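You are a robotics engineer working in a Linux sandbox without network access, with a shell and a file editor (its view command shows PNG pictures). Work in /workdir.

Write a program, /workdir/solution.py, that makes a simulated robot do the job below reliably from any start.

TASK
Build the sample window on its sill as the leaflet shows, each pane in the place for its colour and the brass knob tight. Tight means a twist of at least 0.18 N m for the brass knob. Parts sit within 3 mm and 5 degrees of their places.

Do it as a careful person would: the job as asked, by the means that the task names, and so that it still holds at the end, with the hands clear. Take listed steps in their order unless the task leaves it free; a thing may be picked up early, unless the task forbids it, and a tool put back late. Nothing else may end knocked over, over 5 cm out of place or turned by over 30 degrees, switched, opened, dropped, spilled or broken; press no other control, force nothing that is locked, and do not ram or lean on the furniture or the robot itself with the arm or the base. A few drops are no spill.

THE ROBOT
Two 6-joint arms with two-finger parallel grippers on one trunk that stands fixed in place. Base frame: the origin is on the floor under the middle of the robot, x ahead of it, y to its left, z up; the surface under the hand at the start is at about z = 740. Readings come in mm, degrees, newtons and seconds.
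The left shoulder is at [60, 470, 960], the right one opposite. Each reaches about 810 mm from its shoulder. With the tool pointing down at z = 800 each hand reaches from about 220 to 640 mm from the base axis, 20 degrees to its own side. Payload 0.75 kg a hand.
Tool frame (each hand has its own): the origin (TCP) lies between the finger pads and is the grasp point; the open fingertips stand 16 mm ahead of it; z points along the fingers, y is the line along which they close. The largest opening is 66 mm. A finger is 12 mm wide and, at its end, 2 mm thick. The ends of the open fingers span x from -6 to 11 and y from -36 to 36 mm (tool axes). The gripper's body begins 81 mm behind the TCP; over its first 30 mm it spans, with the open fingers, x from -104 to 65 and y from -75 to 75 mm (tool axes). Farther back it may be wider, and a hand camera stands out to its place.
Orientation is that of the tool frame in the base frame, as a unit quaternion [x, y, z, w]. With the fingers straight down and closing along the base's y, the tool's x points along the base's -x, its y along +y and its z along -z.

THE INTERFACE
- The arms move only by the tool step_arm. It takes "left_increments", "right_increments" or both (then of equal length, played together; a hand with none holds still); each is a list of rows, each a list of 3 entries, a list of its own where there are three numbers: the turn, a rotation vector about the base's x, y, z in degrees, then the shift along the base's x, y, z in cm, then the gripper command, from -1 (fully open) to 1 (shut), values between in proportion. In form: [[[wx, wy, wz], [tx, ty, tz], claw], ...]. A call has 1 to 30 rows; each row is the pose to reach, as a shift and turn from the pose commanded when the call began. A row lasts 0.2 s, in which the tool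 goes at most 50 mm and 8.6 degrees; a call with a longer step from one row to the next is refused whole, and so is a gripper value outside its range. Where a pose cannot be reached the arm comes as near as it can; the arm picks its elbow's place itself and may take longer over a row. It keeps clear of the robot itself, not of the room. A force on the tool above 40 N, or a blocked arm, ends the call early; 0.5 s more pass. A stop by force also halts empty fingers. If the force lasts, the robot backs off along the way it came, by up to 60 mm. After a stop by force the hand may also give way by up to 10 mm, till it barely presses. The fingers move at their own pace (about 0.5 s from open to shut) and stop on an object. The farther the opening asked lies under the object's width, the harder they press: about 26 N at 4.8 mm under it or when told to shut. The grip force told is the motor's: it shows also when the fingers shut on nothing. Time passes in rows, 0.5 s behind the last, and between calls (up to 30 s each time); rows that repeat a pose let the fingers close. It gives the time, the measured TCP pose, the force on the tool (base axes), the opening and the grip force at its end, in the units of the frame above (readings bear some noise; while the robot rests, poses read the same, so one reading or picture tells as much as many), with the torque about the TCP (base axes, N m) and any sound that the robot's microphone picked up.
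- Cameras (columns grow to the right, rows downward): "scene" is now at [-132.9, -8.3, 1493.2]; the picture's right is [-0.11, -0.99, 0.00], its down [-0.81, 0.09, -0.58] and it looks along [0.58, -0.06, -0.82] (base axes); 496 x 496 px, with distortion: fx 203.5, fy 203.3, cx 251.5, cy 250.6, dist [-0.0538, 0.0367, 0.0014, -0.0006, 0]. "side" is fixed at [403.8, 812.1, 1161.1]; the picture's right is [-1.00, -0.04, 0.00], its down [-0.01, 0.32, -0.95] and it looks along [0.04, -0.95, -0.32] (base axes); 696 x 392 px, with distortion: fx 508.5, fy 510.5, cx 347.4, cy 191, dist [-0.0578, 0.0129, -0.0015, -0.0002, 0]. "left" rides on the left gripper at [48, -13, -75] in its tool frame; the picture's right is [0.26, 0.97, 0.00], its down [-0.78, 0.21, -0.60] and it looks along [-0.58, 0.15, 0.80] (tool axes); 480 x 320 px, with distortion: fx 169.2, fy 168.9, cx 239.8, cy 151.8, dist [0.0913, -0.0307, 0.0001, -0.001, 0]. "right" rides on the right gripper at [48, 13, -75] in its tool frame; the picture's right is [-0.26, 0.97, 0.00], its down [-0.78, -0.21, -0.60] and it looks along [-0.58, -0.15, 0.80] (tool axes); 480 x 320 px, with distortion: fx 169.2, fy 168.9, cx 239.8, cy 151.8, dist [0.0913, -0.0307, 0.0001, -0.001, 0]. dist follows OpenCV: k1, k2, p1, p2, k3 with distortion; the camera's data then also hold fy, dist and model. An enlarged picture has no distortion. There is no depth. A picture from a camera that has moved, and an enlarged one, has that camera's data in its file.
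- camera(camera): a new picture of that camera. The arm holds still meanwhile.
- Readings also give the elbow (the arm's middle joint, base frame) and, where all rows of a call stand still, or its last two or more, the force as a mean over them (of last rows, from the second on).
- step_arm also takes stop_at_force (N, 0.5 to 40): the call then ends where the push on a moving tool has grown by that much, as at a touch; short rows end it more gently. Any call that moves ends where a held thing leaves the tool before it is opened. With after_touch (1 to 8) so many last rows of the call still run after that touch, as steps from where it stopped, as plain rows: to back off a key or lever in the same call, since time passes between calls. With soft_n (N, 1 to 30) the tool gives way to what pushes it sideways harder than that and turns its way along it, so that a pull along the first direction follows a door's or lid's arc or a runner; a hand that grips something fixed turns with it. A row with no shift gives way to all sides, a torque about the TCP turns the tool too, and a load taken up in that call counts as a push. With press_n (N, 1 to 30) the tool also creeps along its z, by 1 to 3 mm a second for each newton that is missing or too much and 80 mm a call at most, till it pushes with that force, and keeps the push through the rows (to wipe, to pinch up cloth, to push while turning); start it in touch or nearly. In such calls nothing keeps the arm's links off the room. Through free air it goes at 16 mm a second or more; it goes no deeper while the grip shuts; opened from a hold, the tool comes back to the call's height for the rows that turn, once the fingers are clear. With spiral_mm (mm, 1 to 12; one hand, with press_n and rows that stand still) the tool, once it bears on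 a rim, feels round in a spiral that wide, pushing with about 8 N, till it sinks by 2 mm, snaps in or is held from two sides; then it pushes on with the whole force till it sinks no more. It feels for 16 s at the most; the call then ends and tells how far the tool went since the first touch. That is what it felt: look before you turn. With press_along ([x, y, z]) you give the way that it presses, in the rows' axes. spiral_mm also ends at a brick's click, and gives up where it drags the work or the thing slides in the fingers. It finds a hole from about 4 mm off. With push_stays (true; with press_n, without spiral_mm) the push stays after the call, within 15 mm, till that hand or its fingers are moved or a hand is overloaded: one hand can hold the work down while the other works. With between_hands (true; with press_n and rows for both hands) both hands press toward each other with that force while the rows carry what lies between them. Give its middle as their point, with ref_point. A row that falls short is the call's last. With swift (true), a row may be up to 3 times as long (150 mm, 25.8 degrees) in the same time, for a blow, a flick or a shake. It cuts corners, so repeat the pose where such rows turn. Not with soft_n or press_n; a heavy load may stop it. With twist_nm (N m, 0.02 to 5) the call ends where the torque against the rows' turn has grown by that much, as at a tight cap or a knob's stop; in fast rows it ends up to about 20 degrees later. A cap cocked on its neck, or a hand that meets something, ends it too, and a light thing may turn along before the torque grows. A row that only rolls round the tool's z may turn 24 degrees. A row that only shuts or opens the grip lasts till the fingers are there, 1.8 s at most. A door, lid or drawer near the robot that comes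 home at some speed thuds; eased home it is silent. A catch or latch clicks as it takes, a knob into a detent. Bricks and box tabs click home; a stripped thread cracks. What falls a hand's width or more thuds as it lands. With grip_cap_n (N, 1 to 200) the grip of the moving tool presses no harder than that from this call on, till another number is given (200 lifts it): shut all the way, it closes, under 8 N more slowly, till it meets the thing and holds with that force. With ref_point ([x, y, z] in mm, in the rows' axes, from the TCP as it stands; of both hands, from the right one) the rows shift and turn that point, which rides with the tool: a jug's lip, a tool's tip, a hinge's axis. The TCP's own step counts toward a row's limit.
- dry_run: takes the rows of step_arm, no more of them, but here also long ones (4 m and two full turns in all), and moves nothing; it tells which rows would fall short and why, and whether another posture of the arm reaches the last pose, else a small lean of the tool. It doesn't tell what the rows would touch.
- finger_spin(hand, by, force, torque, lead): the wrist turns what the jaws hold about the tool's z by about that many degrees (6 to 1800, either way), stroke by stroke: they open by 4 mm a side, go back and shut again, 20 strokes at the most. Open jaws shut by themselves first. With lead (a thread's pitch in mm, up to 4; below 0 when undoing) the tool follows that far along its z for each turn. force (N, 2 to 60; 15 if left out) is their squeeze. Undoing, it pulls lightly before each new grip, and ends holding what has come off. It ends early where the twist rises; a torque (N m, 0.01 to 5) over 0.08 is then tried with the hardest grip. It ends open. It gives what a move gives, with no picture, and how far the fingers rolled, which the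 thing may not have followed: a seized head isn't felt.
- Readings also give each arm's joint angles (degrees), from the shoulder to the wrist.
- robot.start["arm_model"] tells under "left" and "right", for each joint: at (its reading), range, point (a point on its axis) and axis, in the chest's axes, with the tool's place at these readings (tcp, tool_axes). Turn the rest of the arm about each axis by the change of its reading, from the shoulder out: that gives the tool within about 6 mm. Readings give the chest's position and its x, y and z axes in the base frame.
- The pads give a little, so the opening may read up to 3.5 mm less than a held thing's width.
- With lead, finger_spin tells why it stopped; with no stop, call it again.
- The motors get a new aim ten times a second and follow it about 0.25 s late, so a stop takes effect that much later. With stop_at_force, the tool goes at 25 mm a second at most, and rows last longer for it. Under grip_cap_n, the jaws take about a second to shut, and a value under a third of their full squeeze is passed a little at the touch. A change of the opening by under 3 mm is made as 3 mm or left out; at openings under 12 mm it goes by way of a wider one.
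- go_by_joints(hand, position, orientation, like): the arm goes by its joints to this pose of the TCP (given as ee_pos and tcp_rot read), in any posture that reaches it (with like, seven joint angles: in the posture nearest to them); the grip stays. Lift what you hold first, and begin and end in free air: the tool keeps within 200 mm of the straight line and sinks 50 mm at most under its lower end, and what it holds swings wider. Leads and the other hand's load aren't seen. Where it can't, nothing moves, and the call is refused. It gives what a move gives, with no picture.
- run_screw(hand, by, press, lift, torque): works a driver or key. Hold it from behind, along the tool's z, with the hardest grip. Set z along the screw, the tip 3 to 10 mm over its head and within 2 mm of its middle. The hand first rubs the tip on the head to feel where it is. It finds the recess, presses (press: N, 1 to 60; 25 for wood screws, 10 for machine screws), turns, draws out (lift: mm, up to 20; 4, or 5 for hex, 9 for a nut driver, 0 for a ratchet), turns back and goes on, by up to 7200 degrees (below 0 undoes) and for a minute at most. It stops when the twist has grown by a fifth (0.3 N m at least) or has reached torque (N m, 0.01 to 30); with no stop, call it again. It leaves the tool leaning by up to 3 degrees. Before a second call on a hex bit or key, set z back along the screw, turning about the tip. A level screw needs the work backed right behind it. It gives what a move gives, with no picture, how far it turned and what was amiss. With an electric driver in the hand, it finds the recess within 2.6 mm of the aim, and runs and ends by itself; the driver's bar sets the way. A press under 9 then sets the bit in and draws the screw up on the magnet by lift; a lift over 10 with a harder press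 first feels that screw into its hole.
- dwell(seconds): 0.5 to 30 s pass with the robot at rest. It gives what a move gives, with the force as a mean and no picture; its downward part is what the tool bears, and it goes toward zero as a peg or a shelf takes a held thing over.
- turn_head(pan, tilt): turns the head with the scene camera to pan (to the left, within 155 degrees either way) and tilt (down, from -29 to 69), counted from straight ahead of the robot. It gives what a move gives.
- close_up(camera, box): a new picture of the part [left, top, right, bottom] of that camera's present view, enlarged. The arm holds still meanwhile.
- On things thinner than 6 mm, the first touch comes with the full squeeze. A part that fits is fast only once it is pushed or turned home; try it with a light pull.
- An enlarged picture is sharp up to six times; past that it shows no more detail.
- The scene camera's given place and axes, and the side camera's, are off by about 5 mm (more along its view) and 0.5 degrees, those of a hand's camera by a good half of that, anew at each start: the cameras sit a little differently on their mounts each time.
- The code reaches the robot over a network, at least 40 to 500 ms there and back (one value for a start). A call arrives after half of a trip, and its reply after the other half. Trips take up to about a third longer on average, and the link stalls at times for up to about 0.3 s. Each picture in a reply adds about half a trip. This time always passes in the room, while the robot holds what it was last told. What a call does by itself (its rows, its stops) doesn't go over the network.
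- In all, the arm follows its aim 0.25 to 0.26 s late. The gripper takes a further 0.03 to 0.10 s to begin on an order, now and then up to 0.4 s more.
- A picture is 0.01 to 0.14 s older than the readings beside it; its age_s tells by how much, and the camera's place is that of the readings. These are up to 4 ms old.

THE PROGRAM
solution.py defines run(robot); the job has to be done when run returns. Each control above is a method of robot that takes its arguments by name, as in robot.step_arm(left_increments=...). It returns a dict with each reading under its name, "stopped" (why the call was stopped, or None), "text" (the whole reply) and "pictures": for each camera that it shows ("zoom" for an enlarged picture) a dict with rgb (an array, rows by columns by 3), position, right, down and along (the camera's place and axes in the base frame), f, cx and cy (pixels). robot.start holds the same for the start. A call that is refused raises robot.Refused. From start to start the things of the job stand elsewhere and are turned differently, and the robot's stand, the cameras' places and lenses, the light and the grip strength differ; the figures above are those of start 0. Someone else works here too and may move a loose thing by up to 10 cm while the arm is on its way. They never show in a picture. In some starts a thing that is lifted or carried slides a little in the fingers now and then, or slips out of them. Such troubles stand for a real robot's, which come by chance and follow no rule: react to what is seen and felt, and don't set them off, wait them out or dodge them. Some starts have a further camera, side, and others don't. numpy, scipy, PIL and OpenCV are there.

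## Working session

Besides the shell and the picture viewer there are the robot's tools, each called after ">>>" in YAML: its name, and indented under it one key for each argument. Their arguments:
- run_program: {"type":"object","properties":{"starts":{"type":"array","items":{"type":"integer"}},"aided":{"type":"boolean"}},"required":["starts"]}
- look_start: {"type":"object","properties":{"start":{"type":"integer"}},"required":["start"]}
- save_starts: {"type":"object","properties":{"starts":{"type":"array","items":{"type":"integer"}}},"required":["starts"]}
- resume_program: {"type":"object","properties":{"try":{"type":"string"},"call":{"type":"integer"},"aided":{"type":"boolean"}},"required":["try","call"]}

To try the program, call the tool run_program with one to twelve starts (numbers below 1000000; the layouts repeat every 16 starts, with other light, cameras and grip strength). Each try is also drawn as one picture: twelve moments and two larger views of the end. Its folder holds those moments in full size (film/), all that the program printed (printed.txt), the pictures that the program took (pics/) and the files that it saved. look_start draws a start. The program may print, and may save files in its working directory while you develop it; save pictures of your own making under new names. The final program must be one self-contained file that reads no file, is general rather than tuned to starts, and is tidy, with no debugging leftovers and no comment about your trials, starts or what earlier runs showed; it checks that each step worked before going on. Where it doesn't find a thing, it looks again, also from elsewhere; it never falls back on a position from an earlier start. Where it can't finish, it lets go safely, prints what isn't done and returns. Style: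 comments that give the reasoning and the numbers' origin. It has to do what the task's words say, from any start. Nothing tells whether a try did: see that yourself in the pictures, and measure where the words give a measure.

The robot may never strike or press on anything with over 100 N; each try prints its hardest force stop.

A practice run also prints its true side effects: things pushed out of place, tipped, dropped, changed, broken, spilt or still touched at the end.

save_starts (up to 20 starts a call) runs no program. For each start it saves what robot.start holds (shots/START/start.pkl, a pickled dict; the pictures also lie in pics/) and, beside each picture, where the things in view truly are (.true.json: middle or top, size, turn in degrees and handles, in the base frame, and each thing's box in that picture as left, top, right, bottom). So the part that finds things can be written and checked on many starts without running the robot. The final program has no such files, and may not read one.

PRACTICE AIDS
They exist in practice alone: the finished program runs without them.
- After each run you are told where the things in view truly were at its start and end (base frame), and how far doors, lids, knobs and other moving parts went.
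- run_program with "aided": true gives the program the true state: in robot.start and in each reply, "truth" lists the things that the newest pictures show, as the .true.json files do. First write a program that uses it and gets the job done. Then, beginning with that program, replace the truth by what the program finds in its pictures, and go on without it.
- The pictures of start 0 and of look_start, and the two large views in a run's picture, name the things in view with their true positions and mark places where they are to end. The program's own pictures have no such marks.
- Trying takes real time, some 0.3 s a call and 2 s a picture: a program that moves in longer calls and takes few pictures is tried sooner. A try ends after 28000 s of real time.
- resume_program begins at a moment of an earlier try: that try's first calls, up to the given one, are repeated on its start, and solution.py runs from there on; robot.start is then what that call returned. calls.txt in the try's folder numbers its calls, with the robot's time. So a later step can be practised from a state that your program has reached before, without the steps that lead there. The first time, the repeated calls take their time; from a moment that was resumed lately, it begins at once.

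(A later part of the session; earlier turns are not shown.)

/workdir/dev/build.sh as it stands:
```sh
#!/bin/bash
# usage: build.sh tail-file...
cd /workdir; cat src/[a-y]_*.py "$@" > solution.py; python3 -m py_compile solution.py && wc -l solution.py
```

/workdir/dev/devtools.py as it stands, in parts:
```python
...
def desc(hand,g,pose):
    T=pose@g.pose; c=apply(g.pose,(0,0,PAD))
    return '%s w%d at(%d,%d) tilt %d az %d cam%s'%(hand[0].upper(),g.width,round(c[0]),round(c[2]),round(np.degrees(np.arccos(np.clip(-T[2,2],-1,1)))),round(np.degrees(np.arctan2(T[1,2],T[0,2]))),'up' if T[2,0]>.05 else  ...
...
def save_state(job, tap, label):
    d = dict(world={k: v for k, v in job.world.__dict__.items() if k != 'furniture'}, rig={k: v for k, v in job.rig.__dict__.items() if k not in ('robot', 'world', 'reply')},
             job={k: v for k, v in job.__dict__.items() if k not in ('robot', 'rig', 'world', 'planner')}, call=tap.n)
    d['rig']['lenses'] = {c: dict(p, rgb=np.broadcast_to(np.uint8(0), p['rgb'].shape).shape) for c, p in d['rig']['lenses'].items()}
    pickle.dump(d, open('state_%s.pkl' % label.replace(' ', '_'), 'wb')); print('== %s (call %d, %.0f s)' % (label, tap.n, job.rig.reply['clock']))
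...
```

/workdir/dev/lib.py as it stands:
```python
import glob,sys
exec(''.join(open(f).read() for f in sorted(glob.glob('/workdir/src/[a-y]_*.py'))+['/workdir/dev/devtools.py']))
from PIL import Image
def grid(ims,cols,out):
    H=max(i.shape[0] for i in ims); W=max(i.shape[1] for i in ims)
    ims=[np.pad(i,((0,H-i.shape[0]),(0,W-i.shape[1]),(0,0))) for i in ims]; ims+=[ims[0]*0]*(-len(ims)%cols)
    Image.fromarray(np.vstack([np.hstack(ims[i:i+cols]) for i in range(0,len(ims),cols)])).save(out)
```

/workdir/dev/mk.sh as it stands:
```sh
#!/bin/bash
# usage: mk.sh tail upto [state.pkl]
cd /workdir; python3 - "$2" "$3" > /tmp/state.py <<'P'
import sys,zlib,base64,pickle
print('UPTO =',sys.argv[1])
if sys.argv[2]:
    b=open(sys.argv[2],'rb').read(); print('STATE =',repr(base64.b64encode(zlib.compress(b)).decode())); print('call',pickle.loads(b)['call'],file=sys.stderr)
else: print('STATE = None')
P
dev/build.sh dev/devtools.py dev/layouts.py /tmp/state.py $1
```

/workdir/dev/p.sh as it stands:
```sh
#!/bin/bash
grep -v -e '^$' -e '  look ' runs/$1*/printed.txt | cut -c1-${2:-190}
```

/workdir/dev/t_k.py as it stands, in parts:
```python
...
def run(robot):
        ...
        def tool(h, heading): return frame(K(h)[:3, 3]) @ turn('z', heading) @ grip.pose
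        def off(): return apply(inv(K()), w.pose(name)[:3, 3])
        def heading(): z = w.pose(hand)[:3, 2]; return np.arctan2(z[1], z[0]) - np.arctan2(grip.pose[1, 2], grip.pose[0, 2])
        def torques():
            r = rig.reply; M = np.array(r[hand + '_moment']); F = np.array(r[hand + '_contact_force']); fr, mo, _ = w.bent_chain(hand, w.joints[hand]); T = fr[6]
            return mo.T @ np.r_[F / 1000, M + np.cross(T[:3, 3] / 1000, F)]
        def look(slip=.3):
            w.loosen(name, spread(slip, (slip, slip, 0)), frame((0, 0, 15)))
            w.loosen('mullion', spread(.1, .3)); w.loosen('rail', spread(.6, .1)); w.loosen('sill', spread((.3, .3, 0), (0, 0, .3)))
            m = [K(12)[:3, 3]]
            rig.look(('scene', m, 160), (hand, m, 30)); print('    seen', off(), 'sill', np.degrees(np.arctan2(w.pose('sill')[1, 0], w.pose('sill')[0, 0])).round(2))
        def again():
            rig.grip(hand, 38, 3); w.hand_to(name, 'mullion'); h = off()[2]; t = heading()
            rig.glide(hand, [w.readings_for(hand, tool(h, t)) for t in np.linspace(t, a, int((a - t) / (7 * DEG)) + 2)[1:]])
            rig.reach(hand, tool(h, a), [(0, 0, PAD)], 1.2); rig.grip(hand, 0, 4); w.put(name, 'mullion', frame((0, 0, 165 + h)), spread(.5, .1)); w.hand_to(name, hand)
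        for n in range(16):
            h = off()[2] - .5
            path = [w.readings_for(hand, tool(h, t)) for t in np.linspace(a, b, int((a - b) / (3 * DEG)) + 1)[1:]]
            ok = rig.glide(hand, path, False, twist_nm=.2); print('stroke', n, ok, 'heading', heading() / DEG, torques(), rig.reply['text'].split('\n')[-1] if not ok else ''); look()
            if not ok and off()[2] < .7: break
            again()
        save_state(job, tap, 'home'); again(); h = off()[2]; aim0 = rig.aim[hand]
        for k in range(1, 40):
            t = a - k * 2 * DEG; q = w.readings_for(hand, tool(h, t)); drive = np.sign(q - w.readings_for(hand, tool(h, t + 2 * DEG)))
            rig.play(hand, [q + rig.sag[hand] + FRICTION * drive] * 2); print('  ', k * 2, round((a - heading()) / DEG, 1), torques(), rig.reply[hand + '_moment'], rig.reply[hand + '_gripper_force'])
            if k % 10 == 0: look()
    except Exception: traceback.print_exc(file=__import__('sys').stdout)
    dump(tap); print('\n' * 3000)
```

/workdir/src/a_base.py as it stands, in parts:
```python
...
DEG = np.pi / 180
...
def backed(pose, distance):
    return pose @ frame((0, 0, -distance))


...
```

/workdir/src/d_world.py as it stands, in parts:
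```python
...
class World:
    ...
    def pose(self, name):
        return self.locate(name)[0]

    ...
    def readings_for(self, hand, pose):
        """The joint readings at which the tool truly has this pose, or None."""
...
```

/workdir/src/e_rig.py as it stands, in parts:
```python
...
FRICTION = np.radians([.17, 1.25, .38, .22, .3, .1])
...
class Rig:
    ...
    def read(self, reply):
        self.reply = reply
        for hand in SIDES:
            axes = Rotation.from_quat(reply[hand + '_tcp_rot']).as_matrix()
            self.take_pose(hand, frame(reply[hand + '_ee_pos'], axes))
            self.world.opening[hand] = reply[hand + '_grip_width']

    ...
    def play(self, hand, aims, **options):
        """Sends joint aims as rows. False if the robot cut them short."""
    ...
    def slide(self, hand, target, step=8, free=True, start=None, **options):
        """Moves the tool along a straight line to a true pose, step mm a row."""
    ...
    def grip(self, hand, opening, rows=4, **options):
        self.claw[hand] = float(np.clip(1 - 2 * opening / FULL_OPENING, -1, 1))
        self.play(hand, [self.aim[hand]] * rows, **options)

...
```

```bash
cd /workdir && dev/p.sh 019 250 | tail -80; echo ------; dev/p.sh 020 250; ls runs/019_start0 | head -50
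```

```text
L w27 at(0,16) tilt 50 az 0 camdn 0.0 -95.0
     reach [-0.92  2.02 -2.45]
     reach [0.88 0.43 1.01]
   width 27.4 off [-2.12 -0.19  0.17 -0.08 -0.11 -0.31]
    seen [-0.6  -4.04 34.1 ] tilt [ 2.14 -0.32] mullion [-0.24  0.09] [-4.7, 4.8, -3.0] [0.23, 0.0, 0.23]
  swoop [ 1.28  0.42 16.89]
    seen [ 1.23  0.59 16.55] tilt [0.07 0.75] mullion [-0.41  0.06] [-0.6, 0.5, 4.0] [0.1, 0.24, 0.21]
  swoop [-0.08 -0.81 19.81]
    seen [-0.1  -0.71 19.6 ] tilt [0.4  0.21] mullion [-0.51  0.07] [2.0, -3.4, 4.4] [0.08, 0.22, 0.23]
  swoop [-0.88  0.34 14.33]
  swoop [-0.06  0.45 10.71]
    seen [-0.13 -0.    6.61] tilt [0.53 0.1 ] mullion [-0.37  0.03] [3.7, -5.9, 5.2] [0.15, 0.2, 0.2]
    seen [-0.15  0.12  5.92] tilt [0.5  0.14] mullion [ 0.06 -0.02] [5.3, -10.1, 6.8] [0.06, 0.25, 0.22]
== on (call 721, 836 s)
stroke 0 hand says [ 1.11 -0.28  8.27]
    seen [0.56 0.14 5.45] tilt [-0.55 -0.7 ] mullion [0.02 0.46] [-11.5, 5.9, -1.3] [-0.16, -0.07, 0.24]
    seen [0.21 0.28 5.03] tilt [ 0.06 -2.41] mullion [0.14 0.08] [-8.7, 5.5, -0.9] [-0.15, -0.02, 0.12]
     reach [-1.02 -1.14 -1.88]
     reach [-0.59 -0.21 -0.79]
   width 27.0
stroke 1 hand says [-0.4   0.8   4.98]
    seen [0.98 0.23 4.97] tilt [ 0.03 -0.26] mullion [0.52 0.64] [-0.3, -0.2, 0.2] [-0.05, 0.13, -0.09]
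    seen [ 0.27 -0.04  4.7 ] tilt [-0.5 -2. ] mullion [0.28 0.1 ] [-19.8, 12.9, -4.5] [-0.23, -0.08, 0.2]
     reach [0.54 1.64 1.53]
     reach [ 0.29  0.41 -1.17]
   width 27.4
stroke 2 hand says [0.47 0.43 4.55]
    seen [0.73 0.93 4.55] tilt [-0.2  -0.85] mullion [0.59 0.49] [-15.6, 9.7, -0.3] [-0.31, -0.2, 0.16]
    seen [0.65 0.12 2.61] tilt [-0.14  0.86] mullion [0.39 0.08] [18.5, -11.5, 3.8] [0.28, 0.12, -0.17]
     reach [-0.25 -0.11 -0.06]
   width 27.4
stroke 3 hand says [ 1.6  -0.97  2.34]
    seen [1.02 0.21 4.09] tilt [ 0.65 -0.24] mullion [0.17 0.26] [-2.2, -0.2, 0.0] [-0.2, -0.07, 0.21]
    seen [-0.19  0.06  4.21] tilt [ 0.85 -1.83] mullion [0.18 0.03] [-4.4, 2.6, -1.3] [-0.24, -0.09, 0.21]
     reach [-0.21 -1.1  -0.6 ]
   width 27.0
stroke 4 hand says [-0.1   0.55  4.06]
    seen [ 0.71 -0.38  3.9 ] tilt [-0.3  -0.55] mullion [0.46 0.43] [8.4, -7.0, 2.2] [0.09, -0.11, -0.02]
    seen [-0.32 -0.4   4.12] tilt [-0.63 -2.38] mullion [0.27 0.04] [5.6, -2.9, 0.6] [-0.06, 0.17, -0.09]
     reach [ 0.18  0.29 -0.76]
   width 27.4
stroke 5 hand says [1.15 0.13 3.63]
    seen [1.39 1.19 3.61] tilt [ 0.18 -0.08] mullion [0.36 0.05] [26.2, -16.5, 7.0] [0.21, 0.07, -0.13]
    seen [0.26 0.21 3.63] tilt [-0.87 -1.88] mullion [0.25 0.09] [-15.6, 9.2, -3.3] [-0.24, -0.1, 0.17]
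     reach [ 0.87 -0.91 -1.2 ]
     reach [ 0.12 -0.31 -3.93]
     reach [-0.03  1.21 -0.22]
   width 27.0
== six (call 791, 941 s)
------
stroke 0 True heading -89.91843768994397 [-1.69  0.57  1.81 -0.04  2.03 -0.07] 
    seen [ 0.43 -0.17  3.68] sill -90.0
Traceback (most recent call last):
  File "solution.py", line 1425, in run
    again()
    ~~~~~^^
  File "solution.py", line 1418, in again
    rig.glide(hand, [w.readings_for(hand, tool(h, t)) for t in np.linspace(t, a, int((a - t) / (7 * DEG)) + 2)[1:]])
    ~~~~~~~~~^^^^^^^^^^^^^^^^^^^^^^^^^^^^^^^^^^^^^^^^^^^^^^^^^^^^^^^^^^^^^^^^^^^^^^^^^^^^^^^^^^^^^^^^^^^^^^^^^^^^^^^
  File "solution.py", line 715, in glide
    drive = np.clip(drive + (q - last) / (.08 * DEG), -1, 1)
                             ~~^~~~~~
TypeError: unsupported operand type(s) for -: 'NoneType' and 'float'
calls.txt
film
film.png
log.pkl
look000.jpg
look001.jpg
look002.jpg
look003.jpg
look004.jpg
look005.jpg
look006.jpg
look007.jpg
look008.jpg
look009.jpg
look010.jpg
look011.jpg
look012.jpg
look013.jpg
look014.jpg
look015.jpg
look016.jpg
look017.jpg
look018.jpg
look019.jpg
pics
printed.txt
solution.py
state_on.pkl
state_six.pkl
```

View /workdir/runs/019_start0/film.png

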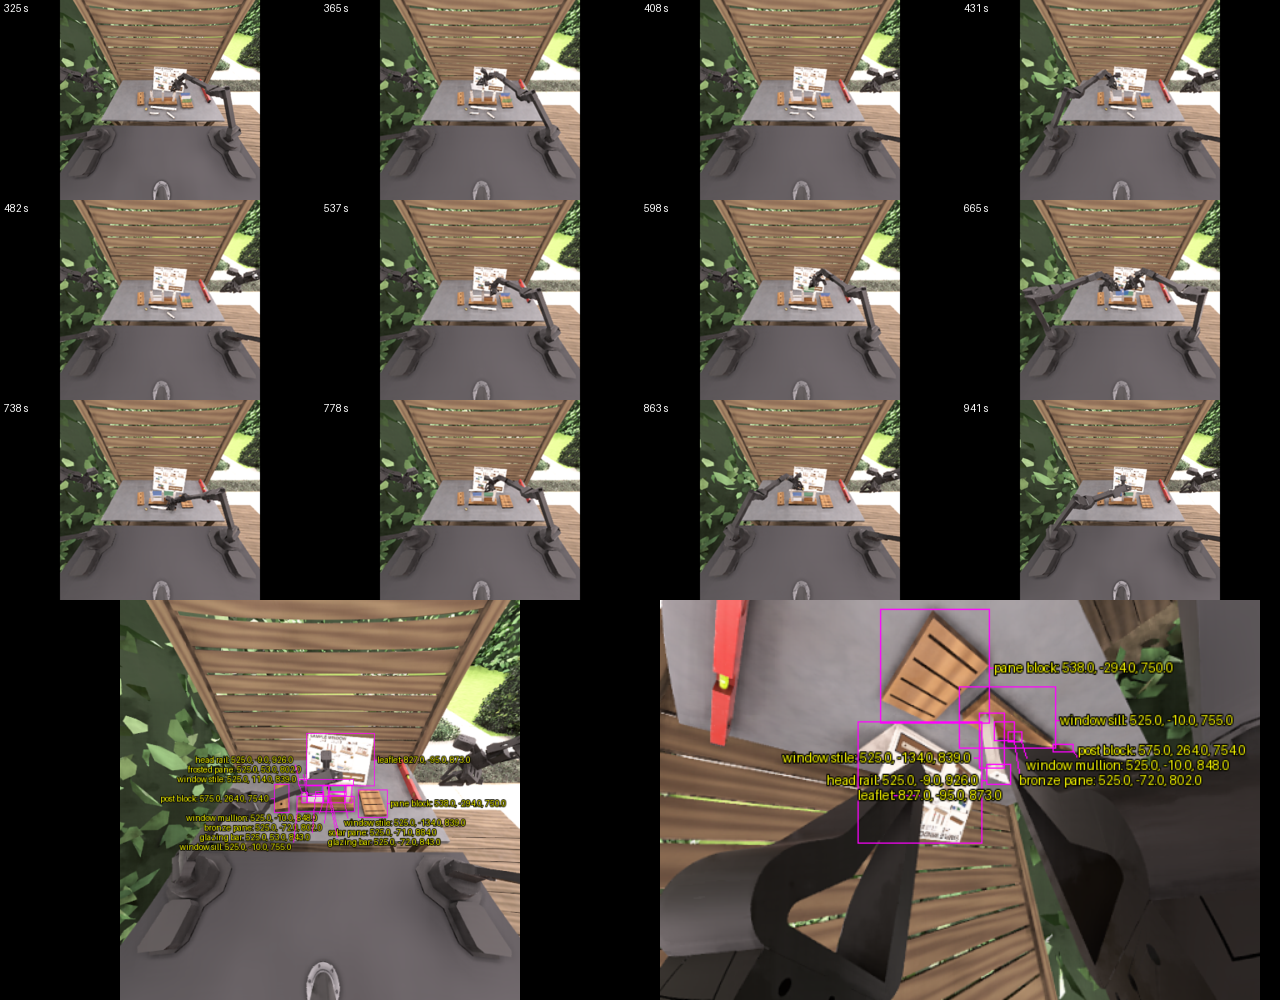

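```bash
cd /workdir && ls runs/020_start0 runs/020_start0/pics | head -30; python3 - <<'E'
import pickle,cv2,numpy as np
exec(open('/workdir/dev/lib.py').read())
L=pickle.load(open('runs/019_start0/log.pkl','rb'))['looks']; M=pickle.load(open('runs/020_start0/log.pkl','rb'))['looks']
ims=[]
for l in [L[7],L[9],L[13],L[15],L[17],L[19],M[0]]:
    print([ (p['camera'],p['rgb'].shape) for p in l['pictures']])
    ims.append(l['pictures'][-1]['rgb'])
ims.append(M[0]['pictures'][0]['rgb'][:320])
grid(ims,3,'/tmp/a.png')
E
```

```text
runs/020_start0:
calls.txt
film
film.png
log.pkl
look000.jpg
pics
printed.txt
solution.py

runs/020_start0/pics:
852_zoom.json
852_zoom.png
853_zoom.json
853_zoom.png
[('scene', (496, 496, 3)), ('left', (320, 480, 3)), ('left', (320, 480, 3))]
[('scene', (496, 496, 3)), ('left', (320, 480, 3)), ('left', (320, 480, 3))]
[('scene', (496, 496, 3)), ('left', (320, 480, 3)), ('left', (320, 480, 3))]
[('scene', (496, 496, 3)), ('left', (320, 480, 3)), ('left', (320, 480, 3))]
[('scene', (496, 496, 3)), ('left', (320, 480, 3)), ('left', (320, 480, 3))]
[('scene', (496, 496, 3)), ('left', (320, 480, 3)), ('left', (320, 480, 3))]
[('scene', (496, 496, 3)), ('left', (320, 480, 3))]
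```

View /tmp/a.png

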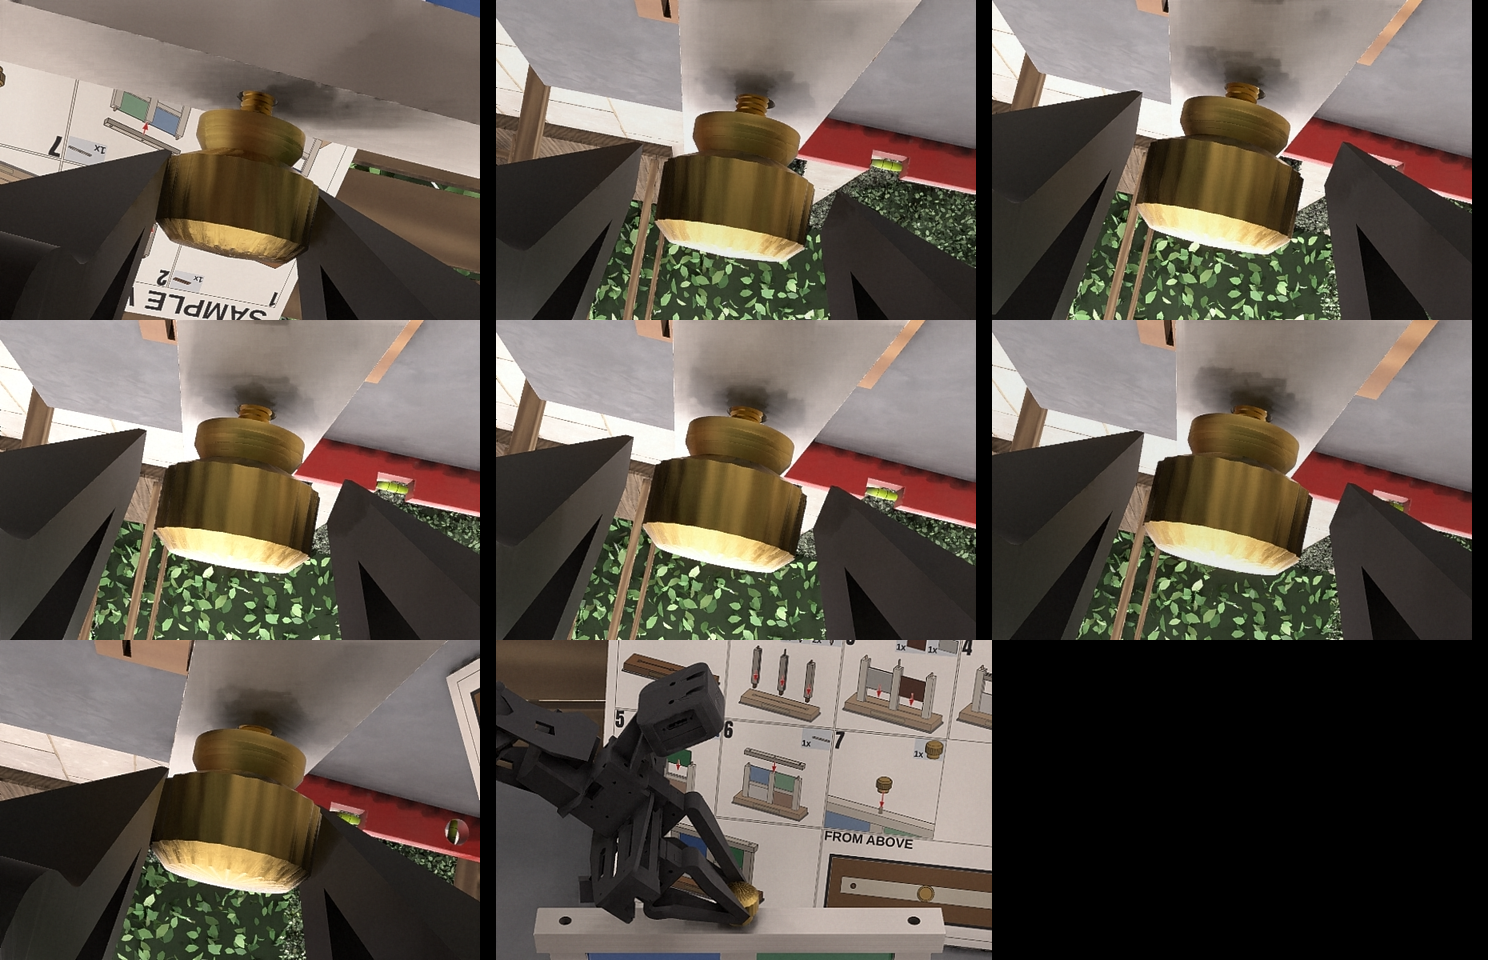

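```bash
cd /workdir && python3 - <<'E'
s=open('dev/t_k.py').read()
s=s.replace("def heading(): z = w.pose(hand)[:3, 2]; return np.arctan2(z[1], z[0]) - np.arctan2(grip.pose[1, 2], grip.pose[0, 2])",
"def heading():\n            z = w.pose(hand)[:3, 2]; raw = np.arctan2(z[1], z[0]) - np.arctan2(grip.pose[1, 2], grip.pose[0, 2]); return a + .5 - (a + .5 - raw) % (2 * np.pi)\n        print(desc(hand, grip, np.eye(4)), a / DEG, b / DEG, heading() / DEG)")
open('dev/t_k.py','w').write(s)
E
dev/mk.sh dev/t_k.py 10 runs/019_start0/state_six.pkl
```

```text
1434 solution.pycall 791
```

>>> resume_program:
  try: "019_start0"
  call: 791
  aided: true

```text
start 0: the program ran to its end; ended at 1319 s after 193 calls; force stops 0; side effects: win knob is still touched; picture: runs/021_start0/film.png
truly, at the start (base frame, mm): window stile middle [646.0, 276.0, 837.0], turned -80.0 degrees; window mullion middle [577.0, 264.0, 845.0], turned -80.0 degrees; window stile middle [508.0, 252.0, 837.0], turned 100.0 degrees; frosted pane middle [563.0, -293.0, 781.0], turned -88.0 degrees; bronze pane middle [463.0, -296.0, 781.0], turned -88.0 degrees; tinted pane middle [613.0, -291.0, 781.0], turned -88.0 degrees; solar pane middle [513.0, -294.0, 781.0], turned -88.0 degrees; glazing bar middle [359.0, 83.0, 748.0], turned -92.0 degrees; glazing bar middle [336.0, -92.0, 748.0], turned -134.0 degrees; head rail middle [427.0, -16.0, 749.0], turned -96.0 degrees; brass knob middle [412.0, 176.0, 752.0], turned 57.0 degrees; post block middle [577.0, 264.0, 754.0], turned -80.0 degrees; window sill middle [525.0, -10.0, 755.0], turned -90.0 degrees; pane block middle [538.0, -294.0, 750.0], turned -88.0 degrees
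truly, at the end (base frame, mm): window stile middle [525.0, 115.0, 840.0], turned -90.0 degrees; window mullion middle [525.0, -9.0, 848.0], turned -91.0 degrees; window stile middle [525.0, -133.0, 840.0], turned 90.0 degrees; frosted pane middle [525.0, 53.0, 802.0], turned -90.0 degrees; bronze pane middle [525.0, -71.0, 802.0], turned -90.0 degrees; tinted pane middle [525.0, 53.0, 884.0], turned -90.0 degrees; solar pane middle [524.0, -71.0, 884.0], turned -90.0 degrees; glazing bar middle [525.0, 53.0, 843.0], turned -90.0 degrees; glazing bar middle [525.0, -71.0, 843.0], turned -90.0 degrees; head rail middle [524.0, -8.0, 926.0], turned -90.0 degrees; brass knob middle [524.0, -8.0, 947.0], turned 133.0 degrees; window sill middle [525.0, -10.0, 755.0], turned -90.0 degrees; leaflet middle [827.0, -95.0, 873.0], turned -99.0 degrees; post block middle [575.0, 264.0, 754.0], turned -80.0 degrees; pane block middle [538.0, -294.0, 750.0], turned -88.0 degrees
```

```bash
cd /workdir && dev/p.sh 021 220; cat runs/021_start0/printed.txt | tail -5
```

```text
L w27 at(0,16) tilt 50 az 0 camdn 360.0 270.0 360.0158214723149
stroke 0 True heading 270.08513390446967 [-3.14  0.2   3.12 -0.19  3.67 -0.07] 
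    seen [0.76 0.   3.56] sill -90.02
     reach [-0.25  1.34  2.93]
     reach [-0.18 -1.4   0.45]
     reach [-0.07 -0.06  0.42]
stroke 1 True heading 270.1754334953259 [ 0.43  0.11  0.06 -0.05  0.14 -0.06] 
    seen [-0.46 -0.05  4.32] sill -89.98
     reach [ 0.35  0.83 -0.13]
stroke 2 True heading 269.71660142286964 [-1.06 -0.2   0.9  -0.19  1.21 -0.05] 
    seen [ 0.28 -0.45  2.95] sill -90.12
     reach [-0.88 -0.49 -0.7 ]
stroke 3 True heading 269.7661276403717 [-4.74  0.51  4.79 -0.04  5.52  0.02] 
    seen [-0.12 -0.5   3.71] sill -90.0
     reach [ 0.42 -0.09 -0.68]
stroke 4 True heading 269.9074382938036 [-3.19 -0.41  2.65  0.03  3.4   0.08] 
    seen [-0.1  -0.14  1.51] sill -90.11
     reach [ 0.06 -0.37 -0.93]
stroke 5 True heading 269.92483781835443 [-3.69  0.55  4.49  0.14  4.95  0.03] 
    seen [-0.77 -0.11  1.63] sill -90.07
     reach [ 0.8   1.01 -0.1 ]
     reach [-2.15 -0.73 -1.02]
     reach [-0.1   0.41  0.59]
stroke 6 True heading 270.0223573522886 [-0.68 -0.44 -0.05 -0.29  0.1  -0.04] 
    seen [0.11 0.37 2.62] sill -90.09
     reach [ 1.13 -0.66 -2.55]
     reach [ 0.11 -0.26 -3.67]
     reach [-0.16 -0.38  0.96]
stroke 7 True heading 270.3377482299103 [ 4.03 -2.61 -5.44 -0.49 -4.8  -0.06] 
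    seen [0.89 0.27 1.01] sill -90.07
     reach [-0.61  0.2  -2.89]
     reach [-0.39  0.2  -0.68]
stroke 8 True heading 270.0039812690602 [ 2.68 -2.67 -4.83 -0.72 -3.94 -0.08] 
    seen [ 0.7   0.85 -0.28] sill -90.13
     reach [-0.05  0.73  1.35]
stroke 9 True heading 270.3308807526738 [-3.94 -0.21  3.82 -0.1   4.63  0.01] 
    seen [ 0.9   0.1  -0.08] sill -90.12
     reach [ 0.24 -0.59 -0.17]
stroke 10 True heading 269.9750256606462 [-0.62 -0.47  0.36 -0.3   0.74 -0.08] 
    seen [ 0.98 -0.54 -0.65] sill -90.11
     reach [-0.64 -0.56 -2.81]
     reach [ 0.18 -0.78  0.62]
stroke 11 True heading 270.27242376677896 [-2.51  0.06  2.45 -0.15  2.92 -0.03] 
    seen [ 0.91 -0.13 -0.32] sill -90.12
     reach [-0.22  0.33 -2.58]
     reach [ 0.24 -1.21  4.6 ]
     reach [-0.3  -1.13  1.38]
stroke 12 True heading 270.0825757506756 [ 2.3  -3.31 -5.45 -0.99 -4.28 -0.11] 
    seen [ 0.36 -0.01 -0.57] sill -90.09
     reach [ 0.2  -0.14 -1.69]
stroke 13 True heading 270.03308931643477 [ 1.13  0.37 -0.85 -0.02 -1.12 -0.1 ] 
    seen [ 0.62 -0.54 -1.61] sill -90.11
     reach [-0.61 -1.29  3.86]
     reach [ 0.37 -1.45 -1.98]
     reach [-0.15 -0.62 -2.92]
     reach [-0.36  0.09 -2.54]
stroke 14 True heading 269.9354759171506 [-1.34  0.57  1.5   0.04  1.58  0.07] 
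    seen [-0.65  0.2  -1.49] sill -89.98
     reach [0.06 1.26 2.88]
     reach [-0.07  0.23  0.19]
stroke 15 True heading 270.2688842455541 [-3.24 -0.21  2.48 -0.28  3.03 -0.01] 
    seen [ 0.05 -0.04 -1.77] sill -90.08
     reach [-0.43 -1.78 -2.97]
     reach [ 0.32  0.33 -1.83]
== home (call 935, 1269 s)
     reach [-0.46  0.68  1.43]
   2 2.3 [-4.83  0.38 -4.91  0.36 -5.87 -0.07] [0.26, -0.07, 0.24] 25.9
   4 4.2 [-5.09 -0.24 -5.23  0.24 -5.57 -0.12] [0.23, 0.14, 0.28] 26.3
   6 6.4 [-3.78  0.89 -4.41  0.32 -4.93 -0.05] [0.27, 0.09, 0.25] 26.2
   8 8.5 [-3.93  0.49 -4.84  0.51 -4.91 -0.03] [0.3, -0.08, 0.27] 26.4
   10 10.5 [-4.05  0.02 -4.98  0.49 -4.63  0.03] [0.35, 0.06, 0.22] 26.0
   12 12.4 [-3.41  0.96 -4.34  0.38 -4.2  -0.01] [0.3, 0.05, 0.25] 25.8
   14 14.5 [-3.49 -0.01 -5.15  0.35 -4.38 -0.14] [0.17, 0.14, 0.26] 25.7
   16 16.6 [-3.49  1.   -4.5   0.39 -4.04  0.05] [0.35, 0.04, 0.22] 25.7
   18 18.4 [-3.39  1.07 -4.37  0.28 -3.86 -0.03] [0.26, 0.06, 0.23] 26.0
   20 20.4 [-3.32  1.63 -4.14  0.26 -3.77 -0.02] [0.23, -0.06, 0.24] 25.8
    seen [ 0.67  0.08 -1.51] sill -90.17
   22 22.0 [-2.9   1.81 -3.96  0.22 -3.57 -0.01] [0.25, 0.02, 0.21] 26.2
   24 24.1 [-2.54  1.95 -3.92  0.26 -3.4  -0.01] [0.22, -0.04, 0.21] 25.9
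   26 26.5 [-3.16  2.49 -3.4   0.03 -3.17 -0.03] [0.2, -0.02, 0.22] 26.1
   28 28.1 [-3.17  1.26 -4.41  0.12 -3.44 -0.04] [0.2, 0.02, 0.2] 25.9
   30 30.2 [-1.93  2.41 -2.15 -0.   -2.08 -0.01] [0.15, -0.02, 0.16] 25.4
   32 32.0 [-1.43  3.53  0.09 -0.24 -1.12 -0.04] [-0.26, -0.2, -0.09] 26.3
   34 34.4 [-1.82  1.63 -3.76  0.2  -2.62  0.09] [0.37, 0.08, 0.14] 26.1
   36 36.1 [-2.08  1.77 -4.22  0.09 -2.95  0.01] [0.25, 0.04, 0.18] 25.7
   38 38.2 [-1.54  2.58 -2.44 -0.07 -1.9  -0.01] [0.28, 0.19, 0.13] 26.0
   40 40.3 [-1.95  2.26 -3.75 -0.02 -2.57  0.05] [0.35, 0.17, 0.1] 25.8
    seen [ 0.75  0.12 -1.83] sill -90.15
   42 42.0 [-1.43  1.57 -3.94 -0.05 -2.57 -0.01] [0.23, 0.14, 0.1] 26.3
   44 44.0 [-2.12  1.89 -3.85 -0.19 -2.48  0.01] [0.3, 0.26, 0.03] 26.4
   46 45.8 [-0.94  2.98 -2.27 -0.12 -1.92 -0.02] [-0.05, -0.04, 0.03] 25.7
   48 48.2 [-1.47 -0.03  3.68 -0.14  2.07 -0.01] [-0.25, -0.26, 0.05] 26.2
   50 50.0 [-1.15 -0.08  3.59 -0.04  2.11  0.01] [-0.13, -0.17, 0.04] 26.0
   52 52.3 [-1.36 -0.66  2.9  -0.02  1.77  0.02] [-0.18, -0.27, 0.09] 25.8
   54 54.0 [-1.34  0.28  2.8  -0.    1.6  -0.  ] [-0.11, -0.21, 0.13] 26.0
   56 55.6 [-1.88 -0.21  3.39  0.02  2.09  0.02] [-0.12, -0.26, 0.14] 26.5
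   58 57.9 [-1.6  -0.32  3.6   0.11  2.32  0.01] [-0.06, -0.2, 0.15] 25.8
   60 60.3 [-2.33  0.52  4.9   0.19  3.1   0.01] [-0.03, -0.17, 0.14] 25.9
    seen [ 0.45 -1.14 -1.65] sill -90.12
   62 62.0 [-2.85 -0.67  3.83  0.04  2.82 -0.  ] [-0.03, -0.17, 0.17] 26.4
   64 64.2 [-2.35 -0.08  4.2   0.2   2.92  0.01] [-0.04, -0.17, 0.15] 26.2
   66 66.0 [-2.41 -0.15  3.24  0.17  2.35  0.03] [0.02, -0.21, 0.19] 25.5
   68 67.9 [-2.77  0.22  4.62  0.33  3.27  0.04] [-0.01, -0.24, 0.2] 25.9
   70 70.1 [-3.01 -0.07  4.36  0.33  3.32  0.06] [0.04, -0.23, 0.19] 26.0
   72 71.9 [-2.25  0.22  3.57  0.26  2.72 -0.02] [0.05, -0.09, 0.16] 26.7
   74 73.7 [-3.43  0.17  4.55  0.33  3.66  0.03] [0.05, -0.18, 0.19] 27.0
   76 76.0 [-3.11  0.33  4.39  0.38  3.66  0.02] [0.1, -0.09, 0.12] 25.9
   78 78.0 [-3.94  0.15  4.57  0.38  3.98  0.06] [0.1, -0.25, 0.24] 26.3
```

```bash
cd /workdir && python3 - <<'E'
import pickle,numpy as np
for run in ('019','021'):
    L=pickle.load(open('runs/%s_start0/log.pkl'%run,'rb'))
    last=None
    for i,(k,a,r) in enumerate(L['calls']):
        t=[x for x in r.get('truth',[]) if 'knob' in x['name']]
        if t and (t[0]['yaw'],t[0]['centre'])!=last:
            last=(t[0]['yaw'],t[0]['centre'])
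            print(run,i,k,r.get('clock'),t[0] if i<4 else last)
E
tail -30 runs/021_start0/calls.txt | cut -c1-200
```

```text
019 0 dwell 785.6 {'name': 'brass knob', 'centre': [412.0, 176.0, 752.0], 'size': [28.0, 28.0, 24.0], 'yaw': 57.0, 'tilt': 0, 'foot_top_z': [740.0, 763.0]}
019 13 step_arm 809.6 (57.0, [412.0, 175.0, 752.0])
019 14 step_arm 813.3 (57.0, [411.0, 176.0, 797.0])
019 18 step_arm 818.9 (57.0, [519.0, -10.0, 981.0])
019 22 step_arm 821.6 (57.0, [523.0, -11.0, 968.0])
019 23 step_arm 823.7 (57.0, [523.0, -12.0, 964.0])
019 24 close_up None (57.0, [523.0, -12.0, 963.0])
019 25 close_up None (57.0, [523.0, -11.0, 963.0])
019 28 step_arm 827.1 (57.0, [522.0, -10.0, 966.0])
019 33 step_arm 830.4 (57.0, [523.0, -9.0, 961.0])
019 35 step_arm 832.8 (57.0, [523.0, -10.0, 957.0])
019 37 step_arm 834.0 (57.0, [524.0, -10.0, 954.0])
019 40 close_up None (58.0, [524.0, -10.0, 953.0])
019 44 close_up None (58.0, [525.0, -10.0, 953.0])
019 45 step_arm 841.9 (-36.0, [525.0, -9.0, 953.0])
019 49 step_arm 844.5 (-36.0, [525.0, -10.0, 952.0])
019 57 step_arm 859.6 (-131.0, [526.0, -8.0, 952.0])
019 61 step_arm 862.2 (-131.0, [525.0, -10.0, 952.0])
019 69 step_arm 877.4 (134.0, [527.0, -9.0, 952.0])
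019 73 step_arm 880.4 (134.0, [525.0, -10.0, 952.0])
019 80 step_arm 894.1 (40.0, [525.0, -10.0, 952.0])
019 90 step_arm 905.2 (40.0, [525.0, -11.0, 952.0])
019 91 step_arm 910.3 (-54.0, [525.0, -9.0, 951.0])
019 95 step_arm 913.3 (-54.0, [525.0, -10.0, 951.0])
019 101 step_arm 922.1 (-54.0, [525.0, -9.0, 951.0])
019 102 step_arm 927.1 (-149.0, [527.0, -11.0, 951.0])
019 106 step_arm 929.8 (-149.0, [525.0, -10.0, 951.0])
019 114 step_arm 941.0 (-148.0, [525.0, -9.0, 951.0])
021 0 dwell 942.1 {'name': 'brass knob', 'centre': [525.0, -9.0, 951.0], 'size': [28.0, 28.0, 24.0], 'yaw': -148.0, 'tilt': 0, 'foot_top_z': [939.0, 963.0]}
021 1 step_arm 950.6 {'name': 'brass knob', 'centre': [524.0, -8.0, 951.0], 'size': [28.0, 28.0, 24.0], 'yaw': 121.0, 'tilt': 1, 'foot_top_z': [939.0, 963.0]}
021 5 step_arm 954.0 (122.0, [525.0, -10.0, 951.0])
021 10 step_arm 963.7 (122.0, [525.0, -8.0, 951.0])
021 11 step_arm 974.8 (31.0, [525.0, -8.0, 951.0])
021 15 step_arm 978.1 (31.0, [525.0, -10.0, 951.0])
021 18 step_arm 985.4 (31.0, [525.0, -7.0, 951.0])
021 19 step_arm 995.3 (-59.0, [525.0, -8.0, 951.0])
021 20 step_arm 996.3 (-59.0, [525.0, -7.0, 951.0])
021 23 step_arm 998.7 (-59.0, [525.0, -10.0, 950.0])
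021 26 step_arm 1005.6 (-59.0, [525.0, -9.0, 950.0])
021 27 step_arm 1015.0 (-150.0, [525.0, -8.0, 950.0])
021 28 step_arm 1016.1 (-150.0, [525.0, -7.0, 951.0])
021 31 step_arm 1019.1 (-150.0, [525.0, -10.0, 950.0])
021 34 step_arm 1026.0 (-150.0, [525.0, -7.0, 950.0])
021 35 step_arm 1035.0 (120.0, [525.0, -6.0, 950.0])
021 39 step_arm 1038.1 (121.0, [525.0, -10.0, 950.0])
021 42 step_arm 1045.0 (121.0, [525.0, -7.0, 950.0])
021 43 step_arm 1054.5 (30.0, [525.0, -6.0, 950.0])
021 44 step_arm 1055.5 (30.0, [525.0, -5.0, 950.0])
021 47 step_arm 1057.8 (30.0, [525.0, -10.0, 950.0])
021 52 step_arm 1067.5 (30.0, [525.0, -5.0, 950.0])
021 53 step_arm 1075.0 (-60.0, [525.0, -7.0, 950.0])
021 56 close_up None (-60.0, [525.0, -6.0, 950.0])
021 57 step_arm 1078.2 (-60.0, [525.0, -10.0, 949.0])
021 62 step_arm 1088.3 (-60.0, [525.0, -7.0, 950.0])
021 63 step_arm 1096.6 (-150.0, [524.0, -7.0, 949.0])
021 64 step_arm 1097.6 (-150.0, [525.0, -8.0, 949.0])
021 67 step_arm 1099.8 (-150.0, [525.0, -9.0, 949.0])
021 71 step_arm 1108.1 (-150.0, [525.0, -8.0, 949.0])
021 72 step_arm 1118.4 (120.0, [524.0, -9.0, 949.0])
021 73 step_arm 1119.4 (120.0, [525.0, -9.0, 949.0])
021 79 step_arm 1128.9 (120.0, [525.0, -8.0, 949.0])
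021 80 step_arm 1135.6 (30.0, [525.0, -9.0, 949.0])
021 84 step_arm 1138.8 (30.0, [525.0, -10.0, 949.0])
021 88 step_arm 1155.5 (-60.0, [525.0, -9.0, 948.0])
021 92 step_arm 1158.9 (-60.0, [525.0, -10.0, 948.0])
021 97 step_arm 1173.8 (-150.0, [525.0, -8.0, 948.0])
021 99 close_up None (-149.0, [525.0, -8.0, 948.0])
021 101 step_arm 1177.1 (-149.0, [525.0, -10.0, 948.0])
021 107 step_arm 1197.8 (121.0, [525.0, -8.0, 948.0])
021 108 step_arm 1198.8 (121.0, [525.0, -9.0, 948.0])
021 115 step_arm 1216.7 (31.0, [525.0, -8.0, 948.0])
021 119 step_arm 1220.0 (31.0, [525.0, -9.0, 948.0])
021 125 step_arm 1231.1 (31.0, [525.0, -8.0, 948.0])
021 126 step_arm 1237.9 (-58.0, [525.0, -6.0, 948.0])
021 127 step_arm 1238.9 (-58.0, [526.0, -6.0, 948.0])
021 130 step_arm 1241.3 (-58.0, [525.0, -10.0, 947.0])
021 134 step_arm 1249.7 (-58.0, [525.0, -7.0, 948.0])
021 135 step_arm 1256.4 (-149.0, [525.0, -7.0, 947.0])
021 136 step_arm 1257.4 (-149.0, [525.0, -6.0, 947.0])
021 139 step_arm 1260.5 (-149.0, [525.0, -10.0, 947.0])
021 143 step_arm 1268.8 (-149.0, [525.0, -7.0, 947.0])
021 144 step_arm 1271.1 (-149.0, [525.0, -10.0, 947.0])
021 147 step_arm 1275.8 (-149.0, [525.0, -7.0, 947.0])
021 148 step_arm 1276.8 (-151.0, [525.0, -7.0, 947.0])
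021 149 step_arm 1277.8 (-153.0, [525.0, -7.0, 947.0])
021 150 step_arm 1278.8 (-155.0, [525.0, -8.0, 947.0])
021 151 step_arm 1279.9 (-157.0, [526.0, -8.0, 947.0])
021 152 step_arm 1280.9 (-159.0, [526.0, -8.0, 947.0])
021 153 step_arm 1281.9 (-161.0, [525.0, -7.0, 947.0])
021 154 step_arm 1283.0 (-163.0, [525.0, -8.0, 947.0])
021 155 step_arm 1284.0 (-165.0, [525.0, -8.0, 947.0])
021 156 step_arm 1285.0 (-167.0, [525.0, -8.0, 947.0])
021 157 step_arm 1286.0 (-169.0, [526.0, -8.0, 947.0])
021 160 step_arm 1288.0 (-171.0, [525.0, -9.0, 947.0])
021 161 step_arm 1289.1 (-173.0, [525.0, -9.0, 947.0])
021 162 step_arm 1290.1 (-175.0, [525.0, -9.0, 947.0])
021 163 step_arm 1291.2 (-177.0, [525.0, -9.0, 947.0])
021 164 step_arm 1292.2 (-179.0, [525.0, -8.0, 947.0])
021 165 step_arm 1293.4 (179.0, [525.0, -8.0, 947.0])
021 166 step_arm 1294.5 (177.0, [525.0, -9.0, 947.0])
021 167 step_arm 1295.5 (175.0, [525.0, -9.0, 947.0])
021 168 step_arm 1296.5 (173.0, [524.0, -8.0, 947.0])
021 169 step_arm 1297.5 (172.0, [525.0, -9.0, 947.0])
021 170 close_up None (172.0, [525.0, -8.0, 947.0])
021 172 step_arm 1299.2 (169.0, [525.0, -9.0, 947.0])
021 173 step_arm 1300.2 (168.0, [525.0, -9.0, 947.0])
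021 174 step_arm 1301.2 (166.0, [525.0, -9.0, 947.0])
021 175 step_arm 1302.3 (163.0, [524.0, -8.0, 947.0])
021 176 step_arm 1303.3 (162.0, [524.0, -8.0, 947.0])
021 177 step_arm 1304.3 (159.0, [525.0, -8.0, 947.0])
021 178 step_arm 1305.3 (157.0, [524.0, -8.0, 947.0])
021 179 step_arm 1306.4 (156.0, [524.0, -8.0, 947.0])
021 180 step_arm 1307.4 (154.0, [524.0, -8.0, 947.0])
021 181 step_arm 1308.4 (151.0, [524.0, -8.0, 947.0])
021 184 step_arm 1310.4 (150.0, [524.0, -8.0, 947.0])
021 185 step_arm 1311.4 (147.0, [524.0, -8.0, 947.0])
021 186 step_arm 1312.5 (146.0, [524.0, -8.0, 947.0])
021 187 step_arm 1313.5 (144.0, [524.0, -8.0, 947.0])
021 188 step_arm 1314.5 (141.0, [523.0, -8.0, 947.0])
021 189 step_arm 1315.5 (140.0, [524.0, -8.0, 947.0])
021 190 step_arm 1316.6 (138.0, [524.0, -8.0, 947.0])
021 191 step_arm 1317.6 (136.0, [524.0, -8.0, 947.0])
021 192 step_arm 1318.7 (133.0, [524.0, -8.0, 947.0])
955 1291.2 s step_arm
956 1292.2 s step_arm
957 1293.4 s step_arm
958 1294.5 s step_arm
959 1295.5 s step_arm
960 1296.5 s step_arm
961 1297.5 s step_arm
962 1297.7 s close_up
963 1297.8 s close_up
964 1299.2 s step_arm
965 1300.2 s step_arm
966 1301.2 s step_arm
967 1302.3 s step_arm
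968 1303.3 s step_arm
969 1304.3 s step_arm
970 1305.3 s step_arm
971 1306.4 s step_arm
972 1307.4 s step_arm
973 1308.4 s step_arm
974 1308.5 s close_up
975 1308.7 s close_up
976 1310.4 s step_arm
977 1311.4 s step_arm
978 1312.5 s step_arm
979 1313.5 s step_arm
980 1314.5 s step_arm
981 1315.5 s step_arm
982 1316.6 s step_arm
983 1317.6 s step_arm
984 1318.7 s step_arm
```

```bash
cd /workdir && python3 - <<'E'
s=open('dev/t_k.py').read()
i=s.index("        for n in range(16):"); j=s.index("    except Exception")
s=s[:i]+'''        def truth(what='knob'):
            t = [x for x in rig.reply.get('truth', []) if what in x['name']]
            return (t[0]['yaw'], t[0]['centre'], t[0]['foot_top_z']) if t else None
        for n in range(3):
            again(); h = off()[2]
            for k in range(1, 31):
                t = a - k * 3 * DEG; q = w.readings_for(hand, tool(h, t)); drive = np.sign(q - w.readings_for(hand, tool(h, t + 3 * DEG)))
                rig.play(hand, [q + rig.sag[hand] + FRICTION * drive] * 2); print('  ', k * 3, round((a - heading()) / DEG, 1), rig.reply[hand + '_moment'], rig.reply[hand + '_contact_force'], truth(), (truth('sill') or [0])[0])
            look(); save_state(job, tap, 's%d' % n)
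        rig.grip(hand, 40, 3); rig.slide(hand, backed(w.pose(hand), 45))
'''+s[j:]
open('dev/t_k2.py','w').write(s)
E
dev/mk.sh dev/t_k2.py 10 runs/021_start0/state_home.pkl
```

```text
1433 solution.pycall 935
```

>>> resume_program:
  try: "021_start0"
  call: 935
  aided: true

```text
start 0: the program ran to its end; ended at 1403 s after 117 calls; force stops 0; side effects: none; picture: runs/022_start0/film.png
truly, at the start (base frame, mm): window stile middle [646.0, 276.0, 837.0], turned -80.0 degrees; window mullion middle [577.0, 264.0, 845.0], turned -80.0 degrees; window stile middle [508.0, 252.0, 837.0], turned 100.0 degrees; frosted pane middle [563.0, -293.0, 781.0], turned -88.0 degrees; bronze pane middle [463.0, -296.0, 781.0], turned -88.0 degrees; tinted pane middle [613.0, -291.0, 781.0], turned -88.0 degrees; solar pane middle [513.0, -294.0, 781.0], turned -88.0 degrees; glazing bar middle [359.0, 83.0, 748.0], turned -92.0 degrees; glazing bar middle [336.0, -92.0, 748.0], turned -134.0 degrees; head rail middle [427.0, -16.0, 749.0], turned -96.0 degrees; brass knob middle [412.0, 176.0, 752.0], turned 57.0 degrees; post block middle [577.0, 264.0, 754.0], turned -80.0 degrees; window sill middle [525.0, -10.0, 755.0], turned -90.0 degrees; pane block middle [538.0, -294.0, 750.0], turned -88.0 degrees
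truly, at the end (base frame, mm): window stile middle [525.0, 114.0, 839.0], turned -90.0 degrees; window mullion middle [525.0, -10.0, 848.0], turned -91.0 degrees; window stile middle [525.0, -134.0, 839.0], turned 90.0 degrees; frosted pane middle [525.0, 53.0, 802.0], turned -90.0 degrees; bronze pane middle [525.0, -71.0, 802.0], turned -90.0 degrees; tinted pane middle [525.0, 52.0, 884.0], turned -91.0 degrees; solar pane middle [525.0, -72.0, 884.0], turned -90.0 degrees; glazing bar middle [525.0, 53.0, 843.0], turned -90.0 degrees; glazing bar middle [525.0, -71.0, 843.0], turned -90.0 degrees; head rail middle [525.0, -10.0, 926.0], turned -90.0 degrees; brass knob middle [524.0, -10.0, 947.0], turned 31.0 degrees; window sill middle [525.0, -10.0, 755.0], turned -90.0 degrees; post block middle [575.0, 264.0, 754.0], turned -80.0 degrees; leaflet middle [827.0, -95.0, 873.0], turned -99.0 degrees; pane block middle [538.0, -294.0, 750.0], turned -88.0 degrees
```

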